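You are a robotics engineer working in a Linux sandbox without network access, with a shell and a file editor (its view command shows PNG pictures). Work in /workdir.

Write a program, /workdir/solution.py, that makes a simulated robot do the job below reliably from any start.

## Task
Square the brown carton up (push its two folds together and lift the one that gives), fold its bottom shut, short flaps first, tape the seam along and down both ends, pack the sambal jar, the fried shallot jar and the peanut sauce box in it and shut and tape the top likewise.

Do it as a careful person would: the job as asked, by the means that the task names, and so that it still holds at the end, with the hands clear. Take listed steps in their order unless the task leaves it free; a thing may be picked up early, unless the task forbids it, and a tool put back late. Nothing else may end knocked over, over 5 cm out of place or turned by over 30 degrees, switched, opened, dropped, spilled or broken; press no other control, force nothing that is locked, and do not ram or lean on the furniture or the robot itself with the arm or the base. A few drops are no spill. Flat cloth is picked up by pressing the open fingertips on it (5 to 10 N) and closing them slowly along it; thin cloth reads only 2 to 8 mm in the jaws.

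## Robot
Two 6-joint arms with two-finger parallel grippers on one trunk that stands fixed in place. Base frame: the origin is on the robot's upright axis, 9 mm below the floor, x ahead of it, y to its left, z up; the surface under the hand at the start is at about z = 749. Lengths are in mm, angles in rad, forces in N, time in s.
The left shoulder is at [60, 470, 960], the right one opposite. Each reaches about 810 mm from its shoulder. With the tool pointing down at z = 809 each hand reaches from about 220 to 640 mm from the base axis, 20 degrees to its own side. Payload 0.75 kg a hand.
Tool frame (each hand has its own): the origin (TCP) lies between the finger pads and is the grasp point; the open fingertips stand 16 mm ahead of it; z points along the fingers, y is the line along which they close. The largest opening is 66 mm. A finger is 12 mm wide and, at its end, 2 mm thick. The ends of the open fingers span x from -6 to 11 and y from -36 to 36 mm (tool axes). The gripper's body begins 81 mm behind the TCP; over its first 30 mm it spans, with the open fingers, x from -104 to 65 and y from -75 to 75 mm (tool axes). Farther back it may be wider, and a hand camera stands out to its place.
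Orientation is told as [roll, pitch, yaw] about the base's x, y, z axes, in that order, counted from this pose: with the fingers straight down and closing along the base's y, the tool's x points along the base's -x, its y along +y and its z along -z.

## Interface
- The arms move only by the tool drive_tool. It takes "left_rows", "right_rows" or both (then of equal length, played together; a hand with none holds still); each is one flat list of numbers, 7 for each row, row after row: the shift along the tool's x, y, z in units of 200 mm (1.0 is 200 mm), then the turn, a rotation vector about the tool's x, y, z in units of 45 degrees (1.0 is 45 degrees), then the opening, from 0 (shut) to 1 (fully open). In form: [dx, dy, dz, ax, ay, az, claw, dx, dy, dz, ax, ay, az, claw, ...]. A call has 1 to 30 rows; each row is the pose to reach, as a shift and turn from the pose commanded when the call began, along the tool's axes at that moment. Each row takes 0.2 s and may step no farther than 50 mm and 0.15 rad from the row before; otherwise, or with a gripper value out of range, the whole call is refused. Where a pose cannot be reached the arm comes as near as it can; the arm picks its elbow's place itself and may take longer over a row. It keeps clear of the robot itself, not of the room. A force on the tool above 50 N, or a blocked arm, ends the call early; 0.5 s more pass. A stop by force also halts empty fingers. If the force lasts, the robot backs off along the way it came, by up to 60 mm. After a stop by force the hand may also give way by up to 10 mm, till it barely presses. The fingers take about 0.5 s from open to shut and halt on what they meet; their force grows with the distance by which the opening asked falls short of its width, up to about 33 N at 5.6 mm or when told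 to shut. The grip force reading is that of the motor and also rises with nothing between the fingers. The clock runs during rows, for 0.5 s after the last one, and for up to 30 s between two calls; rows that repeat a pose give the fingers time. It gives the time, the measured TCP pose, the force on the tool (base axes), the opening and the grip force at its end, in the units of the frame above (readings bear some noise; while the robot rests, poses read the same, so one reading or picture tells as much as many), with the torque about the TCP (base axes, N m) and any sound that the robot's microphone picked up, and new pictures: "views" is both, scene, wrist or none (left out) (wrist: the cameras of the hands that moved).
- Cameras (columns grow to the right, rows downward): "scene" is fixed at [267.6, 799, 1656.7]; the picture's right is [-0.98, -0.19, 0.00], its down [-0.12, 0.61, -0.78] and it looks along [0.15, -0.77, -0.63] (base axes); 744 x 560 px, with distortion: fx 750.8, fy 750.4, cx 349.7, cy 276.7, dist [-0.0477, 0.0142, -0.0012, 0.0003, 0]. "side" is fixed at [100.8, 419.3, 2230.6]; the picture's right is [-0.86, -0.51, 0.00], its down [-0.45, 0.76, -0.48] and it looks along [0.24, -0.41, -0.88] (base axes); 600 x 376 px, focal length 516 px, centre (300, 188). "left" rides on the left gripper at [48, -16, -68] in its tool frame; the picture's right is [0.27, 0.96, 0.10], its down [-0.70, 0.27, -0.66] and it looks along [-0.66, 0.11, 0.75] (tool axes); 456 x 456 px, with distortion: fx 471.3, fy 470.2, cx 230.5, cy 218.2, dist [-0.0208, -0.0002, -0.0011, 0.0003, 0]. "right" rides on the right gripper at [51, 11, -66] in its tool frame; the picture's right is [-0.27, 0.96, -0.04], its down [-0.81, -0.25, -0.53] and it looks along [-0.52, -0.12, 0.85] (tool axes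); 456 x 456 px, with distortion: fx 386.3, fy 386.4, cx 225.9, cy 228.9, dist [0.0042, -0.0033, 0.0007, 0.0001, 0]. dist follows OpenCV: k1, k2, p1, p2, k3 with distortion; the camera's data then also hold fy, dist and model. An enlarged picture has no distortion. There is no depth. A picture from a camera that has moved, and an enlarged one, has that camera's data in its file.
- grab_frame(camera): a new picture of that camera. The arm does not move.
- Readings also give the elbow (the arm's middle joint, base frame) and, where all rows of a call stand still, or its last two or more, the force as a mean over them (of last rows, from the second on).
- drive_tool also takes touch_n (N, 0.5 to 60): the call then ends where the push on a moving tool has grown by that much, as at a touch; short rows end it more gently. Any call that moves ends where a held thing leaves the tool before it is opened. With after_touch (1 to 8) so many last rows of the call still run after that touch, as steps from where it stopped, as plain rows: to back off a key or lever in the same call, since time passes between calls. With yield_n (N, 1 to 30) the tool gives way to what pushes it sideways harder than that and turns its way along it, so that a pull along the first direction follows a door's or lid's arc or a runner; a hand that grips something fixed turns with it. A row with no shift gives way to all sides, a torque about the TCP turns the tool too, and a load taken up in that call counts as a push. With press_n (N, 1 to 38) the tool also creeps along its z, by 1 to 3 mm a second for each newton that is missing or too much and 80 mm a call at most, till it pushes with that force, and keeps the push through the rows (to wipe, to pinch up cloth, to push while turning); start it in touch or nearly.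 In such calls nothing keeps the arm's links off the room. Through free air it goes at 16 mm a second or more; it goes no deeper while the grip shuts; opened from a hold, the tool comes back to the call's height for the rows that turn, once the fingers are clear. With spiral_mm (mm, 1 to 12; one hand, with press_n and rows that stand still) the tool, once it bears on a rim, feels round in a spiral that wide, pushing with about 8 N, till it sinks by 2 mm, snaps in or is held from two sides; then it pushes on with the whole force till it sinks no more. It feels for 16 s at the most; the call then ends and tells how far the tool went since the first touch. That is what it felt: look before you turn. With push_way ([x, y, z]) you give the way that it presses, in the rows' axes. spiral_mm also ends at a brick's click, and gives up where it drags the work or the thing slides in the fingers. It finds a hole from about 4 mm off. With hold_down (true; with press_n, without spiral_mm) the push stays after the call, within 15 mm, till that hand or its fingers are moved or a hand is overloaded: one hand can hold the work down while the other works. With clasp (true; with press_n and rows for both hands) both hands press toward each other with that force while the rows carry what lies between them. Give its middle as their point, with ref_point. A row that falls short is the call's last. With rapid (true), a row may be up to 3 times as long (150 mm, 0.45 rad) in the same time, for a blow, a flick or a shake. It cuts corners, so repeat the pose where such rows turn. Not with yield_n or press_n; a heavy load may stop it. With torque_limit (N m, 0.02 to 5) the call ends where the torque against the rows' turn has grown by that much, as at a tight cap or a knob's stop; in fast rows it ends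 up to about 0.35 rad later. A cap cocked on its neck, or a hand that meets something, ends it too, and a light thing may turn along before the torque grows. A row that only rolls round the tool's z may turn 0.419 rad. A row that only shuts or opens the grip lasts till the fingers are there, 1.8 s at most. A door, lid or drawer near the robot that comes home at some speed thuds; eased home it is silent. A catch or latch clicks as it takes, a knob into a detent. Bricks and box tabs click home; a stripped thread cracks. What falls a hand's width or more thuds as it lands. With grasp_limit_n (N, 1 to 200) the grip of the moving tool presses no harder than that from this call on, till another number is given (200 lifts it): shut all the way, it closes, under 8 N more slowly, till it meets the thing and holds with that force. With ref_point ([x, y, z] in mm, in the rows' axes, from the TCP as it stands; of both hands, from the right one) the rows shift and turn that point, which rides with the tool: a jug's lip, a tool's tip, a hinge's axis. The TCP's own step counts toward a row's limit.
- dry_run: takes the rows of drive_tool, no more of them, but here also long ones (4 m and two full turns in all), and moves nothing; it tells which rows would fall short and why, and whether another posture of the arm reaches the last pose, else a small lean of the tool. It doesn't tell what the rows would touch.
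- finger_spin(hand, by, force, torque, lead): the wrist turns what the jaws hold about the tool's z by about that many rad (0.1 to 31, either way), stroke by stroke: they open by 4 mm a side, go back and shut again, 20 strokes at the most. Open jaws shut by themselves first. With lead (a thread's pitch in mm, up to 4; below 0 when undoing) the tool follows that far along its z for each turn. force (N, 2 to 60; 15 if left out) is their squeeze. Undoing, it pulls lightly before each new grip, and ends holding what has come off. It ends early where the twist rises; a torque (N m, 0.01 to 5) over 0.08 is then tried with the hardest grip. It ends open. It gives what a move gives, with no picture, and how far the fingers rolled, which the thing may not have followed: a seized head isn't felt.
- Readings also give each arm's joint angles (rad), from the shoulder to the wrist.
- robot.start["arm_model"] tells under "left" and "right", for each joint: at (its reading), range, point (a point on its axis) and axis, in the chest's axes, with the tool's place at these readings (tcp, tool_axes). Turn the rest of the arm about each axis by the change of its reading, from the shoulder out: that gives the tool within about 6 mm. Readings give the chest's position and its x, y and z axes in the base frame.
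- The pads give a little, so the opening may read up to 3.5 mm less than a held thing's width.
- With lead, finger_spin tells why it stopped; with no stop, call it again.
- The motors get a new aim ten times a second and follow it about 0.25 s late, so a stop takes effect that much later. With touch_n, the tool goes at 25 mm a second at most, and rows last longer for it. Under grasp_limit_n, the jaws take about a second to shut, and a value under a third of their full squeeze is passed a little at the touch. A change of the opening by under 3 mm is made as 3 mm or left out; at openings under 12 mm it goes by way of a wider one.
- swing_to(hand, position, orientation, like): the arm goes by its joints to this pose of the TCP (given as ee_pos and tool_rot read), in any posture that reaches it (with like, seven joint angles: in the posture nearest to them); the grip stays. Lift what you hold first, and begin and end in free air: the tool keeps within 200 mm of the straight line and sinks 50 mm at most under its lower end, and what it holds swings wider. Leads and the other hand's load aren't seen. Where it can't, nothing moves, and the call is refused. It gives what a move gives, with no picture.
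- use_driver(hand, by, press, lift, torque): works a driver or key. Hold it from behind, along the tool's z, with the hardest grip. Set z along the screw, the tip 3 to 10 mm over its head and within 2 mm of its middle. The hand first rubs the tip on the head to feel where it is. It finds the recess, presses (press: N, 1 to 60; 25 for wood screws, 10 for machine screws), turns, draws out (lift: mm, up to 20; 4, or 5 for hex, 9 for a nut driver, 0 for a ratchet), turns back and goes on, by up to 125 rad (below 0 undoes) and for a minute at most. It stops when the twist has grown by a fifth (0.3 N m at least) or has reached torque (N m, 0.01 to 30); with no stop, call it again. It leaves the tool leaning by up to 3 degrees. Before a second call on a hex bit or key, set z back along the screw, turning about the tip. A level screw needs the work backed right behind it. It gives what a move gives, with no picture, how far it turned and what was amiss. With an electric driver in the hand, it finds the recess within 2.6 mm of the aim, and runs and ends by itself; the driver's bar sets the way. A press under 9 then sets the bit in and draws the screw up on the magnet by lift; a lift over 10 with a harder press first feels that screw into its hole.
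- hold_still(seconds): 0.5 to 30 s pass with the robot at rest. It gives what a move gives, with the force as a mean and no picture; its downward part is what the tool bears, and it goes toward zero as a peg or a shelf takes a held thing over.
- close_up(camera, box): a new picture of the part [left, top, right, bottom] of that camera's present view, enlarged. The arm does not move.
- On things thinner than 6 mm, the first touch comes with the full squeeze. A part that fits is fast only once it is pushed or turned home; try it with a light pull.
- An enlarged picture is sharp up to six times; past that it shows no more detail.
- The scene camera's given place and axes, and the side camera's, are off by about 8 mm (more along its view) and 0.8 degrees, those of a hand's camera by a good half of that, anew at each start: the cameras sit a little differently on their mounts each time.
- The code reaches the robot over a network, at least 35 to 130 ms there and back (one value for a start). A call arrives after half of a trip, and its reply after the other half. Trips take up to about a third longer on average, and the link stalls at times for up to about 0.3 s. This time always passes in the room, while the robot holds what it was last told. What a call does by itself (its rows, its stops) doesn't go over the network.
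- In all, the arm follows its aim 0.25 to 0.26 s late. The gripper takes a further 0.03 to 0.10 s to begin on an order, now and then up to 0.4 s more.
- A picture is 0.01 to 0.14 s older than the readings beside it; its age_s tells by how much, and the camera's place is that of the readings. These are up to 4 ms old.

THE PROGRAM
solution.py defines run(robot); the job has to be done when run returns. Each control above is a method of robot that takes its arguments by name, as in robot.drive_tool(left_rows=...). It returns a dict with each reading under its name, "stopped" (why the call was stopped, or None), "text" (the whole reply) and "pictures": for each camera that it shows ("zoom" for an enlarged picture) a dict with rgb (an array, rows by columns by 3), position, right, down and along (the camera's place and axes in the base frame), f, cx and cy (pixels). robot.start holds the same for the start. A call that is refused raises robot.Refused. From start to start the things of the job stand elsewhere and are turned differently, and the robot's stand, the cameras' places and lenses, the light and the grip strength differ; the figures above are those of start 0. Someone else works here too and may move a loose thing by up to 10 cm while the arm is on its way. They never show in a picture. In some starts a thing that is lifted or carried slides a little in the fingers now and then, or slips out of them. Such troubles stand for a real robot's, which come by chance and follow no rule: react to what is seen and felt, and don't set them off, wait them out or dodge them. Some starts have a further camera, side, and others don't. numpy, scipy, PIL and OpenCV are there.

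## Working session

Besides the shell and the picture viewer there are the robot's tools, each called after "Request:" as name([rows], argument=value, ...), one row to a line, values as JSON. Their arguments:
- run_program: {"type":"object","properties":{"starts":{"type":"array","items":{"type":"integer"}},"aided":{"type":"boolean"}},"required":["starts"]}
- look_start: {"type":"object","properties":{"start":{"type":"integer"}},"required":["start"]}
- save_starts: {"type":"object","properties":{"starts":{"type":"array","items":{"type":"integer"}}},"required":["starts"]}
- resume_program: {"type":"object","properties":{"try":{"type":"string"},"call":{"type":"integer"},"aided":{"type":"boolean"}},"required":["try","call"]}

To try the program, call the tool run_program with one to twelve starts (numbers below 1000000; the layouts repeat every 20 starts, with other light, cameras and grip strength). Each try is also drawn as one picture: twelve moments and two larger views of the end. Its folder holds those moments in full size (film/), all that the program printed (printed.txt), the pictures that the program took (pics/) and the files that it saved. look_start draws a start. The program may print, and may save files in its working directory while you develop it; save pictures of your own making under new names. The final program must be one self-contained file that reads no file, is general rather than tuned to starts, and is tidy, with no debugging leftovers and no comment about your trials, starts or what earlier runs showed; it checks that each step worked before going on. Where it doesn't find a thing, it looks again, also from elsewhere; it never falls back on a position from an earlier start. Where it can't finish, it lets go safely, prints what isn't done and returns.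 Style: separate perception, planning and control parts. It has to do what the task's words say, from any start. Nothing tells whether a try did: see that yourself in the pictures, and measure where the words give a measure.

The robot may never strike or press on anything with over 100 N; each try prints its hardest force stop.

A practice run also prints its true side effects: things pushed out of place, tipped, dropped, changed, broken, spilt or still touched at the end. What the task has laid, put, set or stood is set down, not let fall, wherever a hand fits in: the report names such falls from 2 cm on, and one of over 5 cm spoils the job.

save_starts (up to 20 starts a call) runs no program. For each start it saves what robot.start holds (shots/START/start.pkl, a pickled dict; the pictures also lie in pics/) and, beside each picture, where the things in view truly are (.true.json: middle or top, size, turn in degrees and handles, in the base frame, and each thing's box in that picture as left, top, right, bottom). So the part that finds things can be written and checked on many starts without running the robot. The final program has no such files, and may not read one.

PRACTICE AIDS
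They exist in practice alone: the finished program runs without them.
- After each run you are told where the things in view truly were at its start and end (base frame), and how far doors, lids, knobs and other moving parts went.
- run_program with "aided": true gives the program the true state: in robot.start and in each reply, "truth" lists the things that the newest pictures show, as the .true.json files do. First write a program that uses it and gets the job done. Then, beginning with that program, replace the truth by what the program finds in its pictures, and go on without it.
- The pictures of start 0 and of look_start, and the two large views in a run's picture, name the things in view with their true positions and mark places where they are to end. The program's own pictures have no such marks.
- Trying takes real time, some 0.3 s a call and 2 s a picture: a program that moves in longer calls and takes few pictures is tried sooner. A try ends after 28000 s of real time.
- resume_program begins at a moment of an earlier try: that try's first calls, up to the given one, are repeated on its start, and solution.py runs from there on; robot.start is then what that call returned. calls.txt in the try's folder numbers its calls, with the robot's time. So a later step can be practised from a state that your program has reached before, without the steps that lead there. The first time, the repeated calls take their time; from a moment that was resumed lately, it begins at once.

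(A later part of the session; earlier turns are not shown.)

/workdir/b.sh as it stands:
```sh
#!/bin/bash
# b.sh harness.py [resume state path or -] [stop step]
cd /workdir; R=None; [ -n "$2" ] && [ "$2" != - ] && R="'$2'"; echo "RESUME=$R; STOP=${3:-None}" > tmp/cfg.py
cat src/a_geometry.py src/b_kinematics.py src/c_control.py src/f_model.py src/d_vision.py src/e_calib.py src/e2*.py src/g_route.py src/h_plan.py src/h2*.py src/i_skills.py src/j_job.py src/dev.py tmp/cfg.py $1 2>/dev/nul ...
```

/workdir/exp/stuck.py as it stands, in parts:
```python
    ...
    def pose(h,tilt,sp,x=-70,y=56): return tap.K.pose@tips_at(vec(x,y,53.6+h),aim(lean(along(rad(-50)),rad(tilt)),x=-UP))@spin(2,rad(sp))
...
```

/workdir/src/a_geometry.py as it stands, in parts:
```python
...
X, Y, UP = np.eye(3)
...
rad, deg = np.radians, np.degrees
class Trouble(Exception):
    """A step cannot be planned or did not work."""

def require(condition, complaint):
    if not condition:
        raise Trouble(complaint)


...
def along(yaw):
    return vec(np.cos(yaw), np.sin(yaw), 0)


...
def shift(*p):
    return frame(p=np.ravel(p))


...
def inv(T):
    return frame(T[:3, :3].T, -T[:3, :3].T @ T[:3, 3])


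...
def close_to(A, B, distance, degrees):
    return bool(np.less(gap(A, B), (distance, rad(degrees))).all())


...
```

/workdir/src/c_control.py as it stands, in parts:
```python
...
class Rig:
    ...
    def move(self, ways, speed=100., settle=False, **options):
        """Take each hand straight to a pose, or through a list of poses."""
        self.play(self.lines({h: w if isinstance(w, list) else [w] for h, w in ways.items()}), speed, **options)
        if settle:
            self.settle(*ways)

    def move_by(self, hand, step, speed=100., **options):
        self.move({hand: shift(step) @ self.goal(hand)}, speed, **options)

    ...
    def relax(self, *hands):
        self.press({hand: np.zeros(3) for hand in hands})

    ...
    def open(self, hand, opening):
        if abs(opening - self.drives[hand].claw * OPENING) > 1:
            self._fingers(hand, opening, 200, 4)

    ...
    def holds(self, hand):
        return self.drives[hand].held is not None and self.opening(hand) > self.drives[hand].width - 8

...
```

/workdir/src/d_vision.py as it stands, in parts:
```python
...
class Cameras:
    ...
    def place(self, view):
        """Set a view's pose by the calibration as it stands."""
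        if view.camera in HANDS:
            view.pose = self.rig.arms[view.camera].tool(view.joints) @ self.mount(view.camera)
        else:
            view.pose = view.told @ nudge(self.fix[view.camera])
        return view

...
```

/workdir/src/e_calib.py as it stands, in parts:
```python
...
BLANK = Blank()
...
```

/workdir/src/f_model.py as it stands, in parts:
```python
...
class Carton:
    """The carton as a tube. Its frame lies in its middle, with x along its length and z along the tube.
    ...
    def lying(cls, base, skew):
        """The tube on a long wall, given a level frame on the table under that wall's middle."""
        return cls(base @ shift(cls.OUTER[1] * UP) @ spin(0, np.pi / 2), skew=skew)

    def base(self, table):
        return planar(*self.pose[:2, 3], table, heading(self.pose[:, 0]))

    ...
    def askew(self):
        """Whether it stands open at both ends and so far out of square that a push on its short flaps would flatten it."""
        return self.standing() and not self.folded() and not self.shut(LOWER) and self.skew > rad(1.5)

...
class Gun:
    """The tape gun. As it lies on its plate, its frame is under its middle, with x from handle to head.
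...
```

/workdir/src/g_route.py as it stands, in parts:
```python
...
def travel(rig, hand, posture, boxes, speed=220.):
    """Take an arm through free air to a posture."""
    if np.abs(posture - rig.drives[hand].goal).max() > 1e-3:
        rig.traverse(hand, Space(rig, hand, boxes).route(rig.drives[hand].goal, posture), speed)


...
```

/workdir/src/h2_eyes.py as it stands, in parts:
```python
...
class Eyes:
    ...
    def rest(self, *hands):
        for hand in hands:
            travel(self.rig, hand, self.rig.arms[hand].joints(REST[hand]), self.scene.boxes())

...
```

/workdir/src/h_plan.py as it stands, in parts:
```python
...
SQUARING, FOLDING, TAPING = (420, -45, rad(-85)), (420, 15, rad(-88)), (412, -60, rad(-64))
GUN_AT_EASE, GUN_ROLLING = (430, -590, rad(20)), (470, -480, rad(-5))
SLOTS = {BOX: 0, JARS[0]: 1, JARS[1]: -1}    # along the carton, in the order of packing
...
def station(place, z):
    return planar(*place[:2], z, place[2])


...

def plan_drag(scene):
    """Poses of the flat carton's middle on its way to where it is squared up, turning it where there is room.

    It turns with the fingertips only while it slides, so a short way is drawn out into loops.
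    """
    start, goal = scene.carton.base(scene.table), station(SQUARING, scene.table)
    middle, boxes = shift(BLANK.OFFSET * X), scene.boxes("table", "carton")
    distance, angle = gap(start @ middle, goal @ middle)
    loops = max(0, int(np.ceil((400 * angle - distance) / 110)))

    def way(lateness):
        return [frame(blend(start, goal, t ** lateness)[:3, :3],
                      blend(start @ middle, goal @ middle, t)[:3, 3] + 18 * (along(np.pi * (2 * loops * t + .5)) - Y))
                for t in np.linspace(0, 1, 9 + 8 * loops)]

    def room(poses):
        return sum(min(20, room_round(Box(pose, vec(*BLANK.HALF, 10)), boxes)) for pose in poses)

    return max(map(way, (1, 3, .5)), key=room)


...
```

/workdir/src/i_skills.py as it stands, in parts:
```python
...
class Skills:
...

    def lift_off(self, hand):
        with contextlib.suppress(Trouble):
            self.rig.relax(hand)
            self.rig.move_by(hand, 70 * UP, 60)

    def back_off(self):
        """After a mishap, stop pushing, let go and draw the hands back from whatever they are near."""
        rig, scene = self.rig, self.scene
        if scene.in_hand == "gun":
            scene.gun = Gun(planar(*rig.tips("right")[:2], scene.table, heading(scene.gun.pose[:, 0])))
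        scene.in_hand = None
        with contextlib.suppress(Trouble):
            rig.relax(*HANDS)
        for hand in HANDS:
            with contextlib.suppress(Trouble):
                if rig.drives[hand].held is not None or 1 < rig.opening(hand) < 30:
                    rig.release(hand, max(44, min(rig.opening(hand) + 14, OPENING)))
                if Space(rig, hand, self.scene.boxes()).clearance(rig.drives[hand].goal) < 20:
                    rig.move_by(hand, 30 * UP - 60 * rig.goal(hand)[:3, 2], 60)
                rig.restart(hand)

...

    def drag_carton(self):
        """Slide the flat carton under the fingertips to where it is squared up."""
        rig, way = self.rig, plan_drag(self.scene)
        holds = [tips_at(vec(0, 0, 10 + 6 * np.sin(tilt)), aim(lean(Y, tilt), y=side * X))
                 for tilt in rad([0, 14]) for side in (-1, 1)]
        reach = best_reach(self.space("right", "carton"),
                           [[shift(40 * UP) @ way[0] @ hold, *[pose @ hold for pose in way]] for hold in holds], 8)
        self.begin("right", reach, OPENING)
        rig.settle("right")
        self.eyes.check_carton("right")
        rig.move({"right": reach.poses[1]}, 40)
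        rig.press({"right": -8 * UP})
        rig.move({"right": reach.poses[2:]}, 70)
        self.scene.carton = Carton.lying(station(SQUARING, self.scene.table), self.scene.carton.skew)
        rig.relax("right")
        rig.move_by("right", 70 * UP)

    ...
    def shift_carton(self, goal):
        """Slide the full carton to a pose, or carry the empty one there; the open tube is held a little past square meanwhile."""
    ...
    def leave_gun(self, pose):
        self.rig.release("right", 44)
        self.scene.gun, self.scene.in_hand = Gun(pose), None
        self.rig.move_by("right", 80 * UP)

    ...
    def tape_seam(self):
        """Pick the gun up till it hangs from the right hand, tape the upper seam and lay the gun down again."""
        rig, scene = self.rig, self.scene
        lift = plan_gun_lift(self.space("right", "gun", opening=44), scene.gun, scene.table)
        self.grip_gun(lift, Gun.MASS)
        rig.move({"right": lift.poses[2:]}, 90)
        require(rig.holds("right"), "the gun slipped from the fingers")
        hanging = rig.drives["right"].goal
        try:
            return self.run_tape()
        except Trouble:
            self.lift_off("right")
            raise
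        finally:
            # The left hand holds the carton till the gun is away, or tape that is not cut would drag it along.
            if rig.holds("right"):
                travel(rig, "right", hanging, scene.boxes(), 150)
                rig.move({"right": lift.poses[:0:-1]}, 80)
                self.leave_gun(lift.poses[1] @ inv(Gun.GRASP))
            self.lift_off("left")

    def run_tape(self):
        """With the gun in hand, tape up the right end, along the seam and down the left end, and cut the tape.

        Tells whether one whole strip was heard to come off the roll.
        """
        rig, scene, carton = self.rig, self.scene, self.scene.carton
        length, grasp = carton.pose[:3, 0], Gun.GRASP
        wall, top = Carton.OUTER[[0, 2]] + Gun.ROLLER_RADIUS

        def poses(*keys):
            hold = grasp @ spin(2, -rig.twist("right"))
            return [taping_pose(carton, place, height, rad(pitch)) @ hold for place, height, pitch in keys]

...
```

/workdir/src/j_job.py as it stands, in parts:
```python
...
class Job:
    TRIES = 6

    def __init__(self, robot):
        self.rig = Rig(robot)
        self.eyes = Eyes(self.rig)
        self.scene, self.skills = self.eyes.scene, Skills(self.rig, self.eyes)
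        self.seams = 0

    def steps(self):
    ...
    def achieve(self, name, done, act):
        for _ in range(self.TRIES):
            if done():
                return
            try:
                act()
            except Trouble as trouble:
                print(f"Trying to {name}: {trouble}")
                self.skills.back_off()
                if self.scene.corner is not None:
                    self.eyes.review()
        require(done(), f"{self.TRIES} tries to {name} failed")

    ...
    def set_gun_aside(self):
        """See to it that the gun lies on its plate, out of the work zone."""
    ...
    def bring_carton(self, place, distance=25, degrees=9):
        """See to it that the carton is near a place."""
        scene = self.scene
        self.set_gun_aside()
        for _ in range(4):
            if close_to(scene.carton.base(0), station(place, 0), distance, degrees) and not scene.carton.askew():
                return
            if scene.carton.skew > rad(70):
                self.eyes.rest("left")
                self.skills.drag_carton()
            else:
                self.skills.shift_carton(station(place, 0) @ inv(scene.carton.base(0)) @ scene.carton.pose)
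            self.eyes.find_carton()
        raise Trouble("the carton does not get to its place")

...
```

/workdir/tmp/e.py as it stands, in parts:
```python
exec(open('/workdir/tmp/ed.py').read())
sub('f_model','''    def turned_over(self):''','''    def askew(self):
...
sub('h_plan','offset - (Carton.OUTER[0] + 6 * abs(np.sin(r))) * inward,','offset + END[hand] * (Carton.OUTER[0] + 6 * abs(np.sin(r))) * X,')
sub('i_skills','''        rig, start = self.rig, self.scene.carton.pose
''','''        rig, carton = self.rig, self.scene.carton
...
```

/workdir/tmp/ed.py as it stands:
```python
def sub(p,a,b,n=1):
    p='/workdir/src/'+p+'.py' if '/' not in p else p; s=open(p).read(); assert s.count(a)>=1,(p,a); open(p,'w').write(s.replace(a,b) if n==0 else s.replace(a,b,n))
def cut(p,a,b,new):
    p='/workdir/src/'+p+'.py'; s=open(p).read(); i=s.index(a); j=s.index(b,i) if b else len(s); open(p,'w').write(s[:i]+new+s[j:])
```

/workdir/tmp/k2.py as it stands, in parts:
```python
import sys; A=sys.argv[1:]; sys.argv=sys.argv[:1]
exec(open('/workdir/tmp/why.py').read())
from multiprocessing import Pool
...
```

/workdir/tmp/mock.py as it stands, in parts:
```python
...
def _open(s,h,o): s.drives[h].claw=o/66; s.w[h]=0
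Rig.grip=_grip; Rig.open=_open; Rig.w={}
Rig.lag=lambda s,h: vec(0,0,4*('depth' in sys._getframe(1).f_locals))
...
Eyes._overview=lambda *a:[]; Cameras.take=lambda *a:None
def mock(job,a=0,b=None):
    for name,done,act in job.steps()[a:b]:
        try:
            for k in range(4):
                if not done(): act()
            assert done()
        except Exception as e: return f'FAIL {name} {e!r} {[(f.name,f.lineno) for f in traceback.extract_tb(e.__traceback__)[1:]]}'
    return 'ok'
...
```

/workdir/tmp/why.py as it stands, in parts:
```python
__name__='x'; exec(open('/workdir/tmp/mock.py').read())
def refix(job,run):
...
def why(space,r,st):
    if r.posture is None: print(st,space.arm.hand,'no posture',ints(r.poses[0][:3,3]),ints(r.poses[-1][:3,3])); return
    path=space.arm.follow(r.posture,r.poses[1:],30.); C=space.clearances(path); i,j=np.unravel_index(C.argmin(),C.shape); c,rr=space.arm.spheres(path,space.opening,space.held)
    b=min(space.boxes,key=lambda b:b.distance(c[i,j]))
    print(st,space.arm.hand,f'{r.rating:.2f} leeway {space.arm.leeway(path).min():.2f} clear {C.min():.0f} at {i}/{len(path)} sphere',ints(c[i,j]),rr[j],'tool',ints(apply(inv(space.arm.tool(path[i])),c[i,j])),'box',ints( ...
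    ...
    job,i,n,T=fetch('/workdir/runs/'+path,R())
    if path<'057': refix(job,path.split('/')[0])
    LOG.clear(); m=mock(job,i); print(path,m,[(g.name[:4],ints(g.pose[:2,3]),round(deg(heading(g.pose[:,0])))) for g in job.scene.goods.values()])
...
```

```bash
cd /workdir; cat > tmp/e1.py <<'E'
exec(open('/workdir/tmp/ed.py').read())
sub('a_geometry','''def require(condition, complaint):
    if not condition:
        raise Trouble(complaint)
''','''class OutOfReach(Trouble):
    """A hand cannot get to where it should."""


def require(condition, complaint, kind=Trouble):
    if not condition:
        raise kind(complaint)
''')
cut('i_skills','    def lift_off','    def back_off','')
cut('i_skills','''        try:
            return self.run_tape()''','    def run_tape','''        try:
            whole = self.run_tape()
        except Trouble:
            with contextlib.suppress(Trouble):
                rig.relax("right")
                rig.move_by("right", 70 * UP, 60)
            raise
        finally:
            if rig.holds("right"):
                travel(rig, "right", hanging, scene.boxes(), 150)
                rig.move({"right": lift.poses[:0:-1]}, 80)
                self.leave_gun(lift.poses[1] @ inv(Gun.GRASP))
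        rig.relax("left")
        rig.move_by("left", 70 * UP)
        return whole

''')
sub('i_skills','''tape the upper seam and lay the gun down again."""''','''tape the upper seam and lay the gun down again.

        The left hand holds the carton till the gun is away, or tape that is not cut would drag it along.
        """''')
sub('h_plan','''GUN_AT_EASE, GUN_ROLLING''','''NUDGES = (-12, -8, rad(-2)), (-18, 0, rad(3)), (8, 10, rad(-3))      # from those, for when something is in a hand's way
GUN_AT_EASE, GUN_ROLLING''')
sub('j_job','''        self.seams = 0
''','''        self.seams, self.balked, self.nudges = 0, False, itertools.cycle(NUDGES)
''')
sub('j_job','''        for _ in range(self.TRIES):
            if done():''','''        self.balked = False
        for _ in range(self.TRIES):
            if done():''')
sub('j_job','''                self.skills.back_off()
                if self.scene.corner''','''                self.balked = isinstance(trouble, OutOfReach)
                self.skills.back_off()
                if self.scene.corner''')
sub('j_job','''        """See to it that the carton is near a place."""
        scene = self.scene
        self.set_gun_aside()
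        for _ in range(4):
            if close_to(scene.carton.base(0), station(place, 0), distance, degrees) and not scene.carton.askew():
                return
            if scene.carton.skew > rad(70):
                self.eyes.rest("left")
                self.skills.drag_carton()
            else:
                self.skills.shift_carton(station(place, 0) @ inv(scene.carton.base(0)) @ scene.carton.pose)
''','''        """See to it that the carton is near a place. If a hand has just failed to reach its work, move it a little anyway."""
        scene = self.scene
        self.set_gun_aside()
        goal = station(np.add(place, next(self.nudges) if self.balked else 0), scene.table)
        for _ in range(4):
            if close_to(scene.carton.base(scene.table), goal, distance, degrees) and not (scene.carton.askew() or self.balked):
                return
            self.balked = False
            if scene.carton.skew > rad(70):
                self.eyes.rest("left")
                self.skills.drag_carton(goal)
            else:
                self.skills.shift_carton(goal @ inv(scene.carton.base(scene.table)) @ scene.carton.pose)
''')
sub('j_job','''        self.set_gun_aside()
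        goal = station(FOLDING, self.scene.table + Carton.OUTER[2])''','''        self.bring_carton(TAPING)
        goal = station(FOLDING, self.scene.table + Carton.OUTER[2])''')
sub('i_skills','''    def drag_carton(self):
        """Slide the flat carton under the fingertips to where it is squared up."""
        rig, way = self.rig, plan_drag(self.scene)''','''    def drag_carton(self, goal):
        """Slide the flat carton under the fingertips till its base is at a pose."""
        rig, way = self.rig, plan_drag(self.scene, goal)''')
sub('i_skills','Carton.lying(station(SQUARING, self.scene.table), self.scene.carton.skew)','Carton.lying(goal, self.scene.carton.skew)')
sub('h_plan','def plan_drag(scene):','def plan_drag(scene, goal):')
sub('h_plan','''on its way to where it is squared up, turning''','''as its base goes to a pose, turning''')
sub('h_plan','''    start, goal = scene.carton.base(scene.table), station(SQUARING, scene.table)
    middle, boxes = shift(BLANK.OFFSET * X), scene.boxes("table", "carton")''','''    start, middle, boxes = scene.carton.base(scene.table), shift(BLANK.OFFSET * X), scene.boxes("table", "carton")''')
E
python3 tmp/e1.py; grep -n "def fetch" -A14 src/dev.py; cat tmp/off.py; grep -n "BLANK" src/*.py | head
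```

```text
82:def fetch(path,robot=None):
83-    u=Un(open(path,'rb')); u.robot=robot; return u.load()
84-GOODS=('fried shallot jar','sambal jar','peanut sauce box')
85-def things(tap):
86-    return ' '.join(f"{n.split()[-2][:4]}{ints(t['centre'])}t{t['tilt']}" for n,t in tap.truth.items() if n in GOODS+('red tape gun',))
87-def _vget(s): return {k:v for k,v in vars(s).items() if k not in('colour','room','cache')}|{'clear':np.packbits(s.room>0,1)}
88-def _vset(s,d):
89-    clear=np.unpackbits(d.pop('clear'),1)[:,:d['rgb'].shape[1]]; T=d['told']
90-    View.__init__(s,dict(rgb=d['rgb'],f=1,cx=1,cy=1,right=T[:3,0],down=T[:3,1],along=T[:3,2],position=T[:3,3]),d['camera']); vars(s).update(d); s.set_clear(clear)
91-View.__getstate__=_vget; View.__setstate__=_vset
import pickle,os,numpy as np
os.makedirs('/tmp/mock',exist_ok=True); _p=print
exec(compile(open('/workdir/solution.py').read(),'/workdir/solution.py','exec')); print=lambda *a,f=0,**k:_p(*a,**k)
def load(path): return fetch('/workdir/runs/'+path)[0]
src/e_calib.py:63:BLANK = Blank()
src/e_calib.py:71:    _, pose = BLANK.search(view, vec(450, -150, table), (420, 640), rad(np.arange(0, 360, 3)), (1.,), 5)
src/e_calib.py:72:    seen = BLANK.sight(view, pose, HAND_DOUBT)
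src/e_calib.py:95:            points = apply(adopt(v), BLANK.points)
src/e_calib.py:102:        good = [v for v in views if cameras.place(v) in good or BLANK.sight(v, now, HAND_DOUBT)]
src/e_calib.py:105:        found = [BLANK.edges(v, now, 3) for v in good]
src/e_calib.py:108:        good = [v for v in views if BLANK.agreement(cameras.place(v), adopt(unknowns))[1] > .5]
src/e_calib.py:112:        unknowns = fit(unknowns, [BLANK.edges(v, adopt(unknowns), 2.5) for v in good], .4)
src/h_plan.py:99:    start, middle, boxes = scene.carton.base(scene.table), shift(BLANK.OFFSET * X), scene.boxes("table", "carton")
src/h_plan.py:109:        return sum(min(20, room_round(Box(pose, vec(*BLANK.HALF, 10)), boxes)) for pose in poses)
```

```bash
cd /workdir; cat > tmp/e1.py <<'E'
exec(open('/workdir/tmp/ed.py').read())
sub('j_job','self.seams, self.balked, self.nudges = 0, False, itertools.cycle(NUDGES)','self.seams, self.nudge = 0, 0')
sub('j_job','''        self.balked = False
        for _ in range(self.TRIES):''','''        self.nudge = 0
        for attempt in range(self.TRIES):''')
sub('j_job','self.balked = isinstance(trouble, OutOfReach)','self.nudge = NUDGES[attempt % len(NUDGES)] if isinstance(trouble, OutOfReach) else 0')
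sub('j_job','next(self.nudges) if self.balked else 0','self.nudge')
sub('j_job','or self.balked)','or self.nudge)')
sub('j_job','self.balked = False','self.nudge = 0')
sub('/workdir/tmp/mock.py','''            for k in range(4):
                if not done(): act()
''','''            job.nudge=0
            if RETRY: job.achieve(name,done,act)
            for k in range(4):
                if not done(): act()
''')
sub('/workdir/tmp/mock.py','def mock(','RETRY=os.environ.get("RETRY")\ndef mock(')
sub('/workdir/tmp/why.py',"    if path<'057': refix","    if glob.glob('/workdir/runs/'+path.split('/')[0]+'/see*fixtures.pkl'): refix")
E
python3 tmp/e1.py; ./b.sh exp/real.py; for r in $(cat tmp/layouts.txt); do echo -n "$r/$(ls runs/$r | grep -E '^state[0-9]{2}.pkl' | head -1) "; done > tmp/states.txt; S=($(cat tmp/states.txt)); export OMP_NUM_THREADS=1 OPENBLAS_NUM_THREADS=1; (RETRY=1 python3 tmp/why.py 1 ${S[@]:0:10} | cut -c1-200 | sed 's/ ok .*/ ok/' > tmp/o1.txt) & (RETRY=1 python3 tmp/why.py 1 ${S[@]:10:10} 070_start17/state606.pkl 070_start27/state370.pkl | cut -c1-200 | sed 's/ ok .*/ ok/' > tmp/o2.txt); wait; cat tmp/o1.txt tmp/o2.txt
```

```text
070_start20/state60.pkl ok
056_start1/state58.pkl ok
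056_start2/state60.pkl ok
067_start43/state60.pkl ok
070_start4/state59.pkl ok
062_start25/state61.pkl ok
070_start6/state59.pkl ok
070_start27/state61.pkl ok
062_start28/state62.pkl ok
062_start29/state57.pkl ok
067_start10/state62.pkl ok
070_start31/state59.pkl ok
070_start32/state61.pkl ok
070_start13/state59.pkl ok
062_start34/state60.pkl ok
067_start15/state59.pkl ok
067_start56/state60.pkl ok
070_start17/state61.pkl ok
070_start18/state60.pkl ok
070_start19/state61.pkl ok
070_start17/state606.pkl ok
Trying to stand it upright: the left hand cannot reach its work
070_start27/state370.pkl FAIL stand it upright KeyError('left_tool_rot') [('achieve', 2745), ('back_off', 2325), ('restart', 468), ('read_pose', 235)] [('pean', '(448,285)', 175), ('samb', '(595,216)'
['turn_upright', 'clasp_carton', 'plan_clasp'] right 0.11 leeway 0.05 clear 10 at 1/35 sphere (550,-273,771) 18.0 tool (-98,-11,-113) box (825,-150,372) (675,1050,372) 10
```

```bash
cd /workdir; sed -i 's/^Rig.grip=_grip;/Rig.restart=lambda *a,**k:None; Rig.grip=_grip;/' tmp/mock.py; RETRY=1 python3 tmp/why.py 1 070_start27/state370.pkl | cut -c1-100; sed -i 's/TRIES = 6/TRIES = 4/' solution.py
```

```text
Trying to stand it upright: the left hand cannot reach its work
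070_start27/state370.pkl ok [('pean', '(408,15)', -178), ('samb', '(404,-53)', -88), ('frie', '(400,
```

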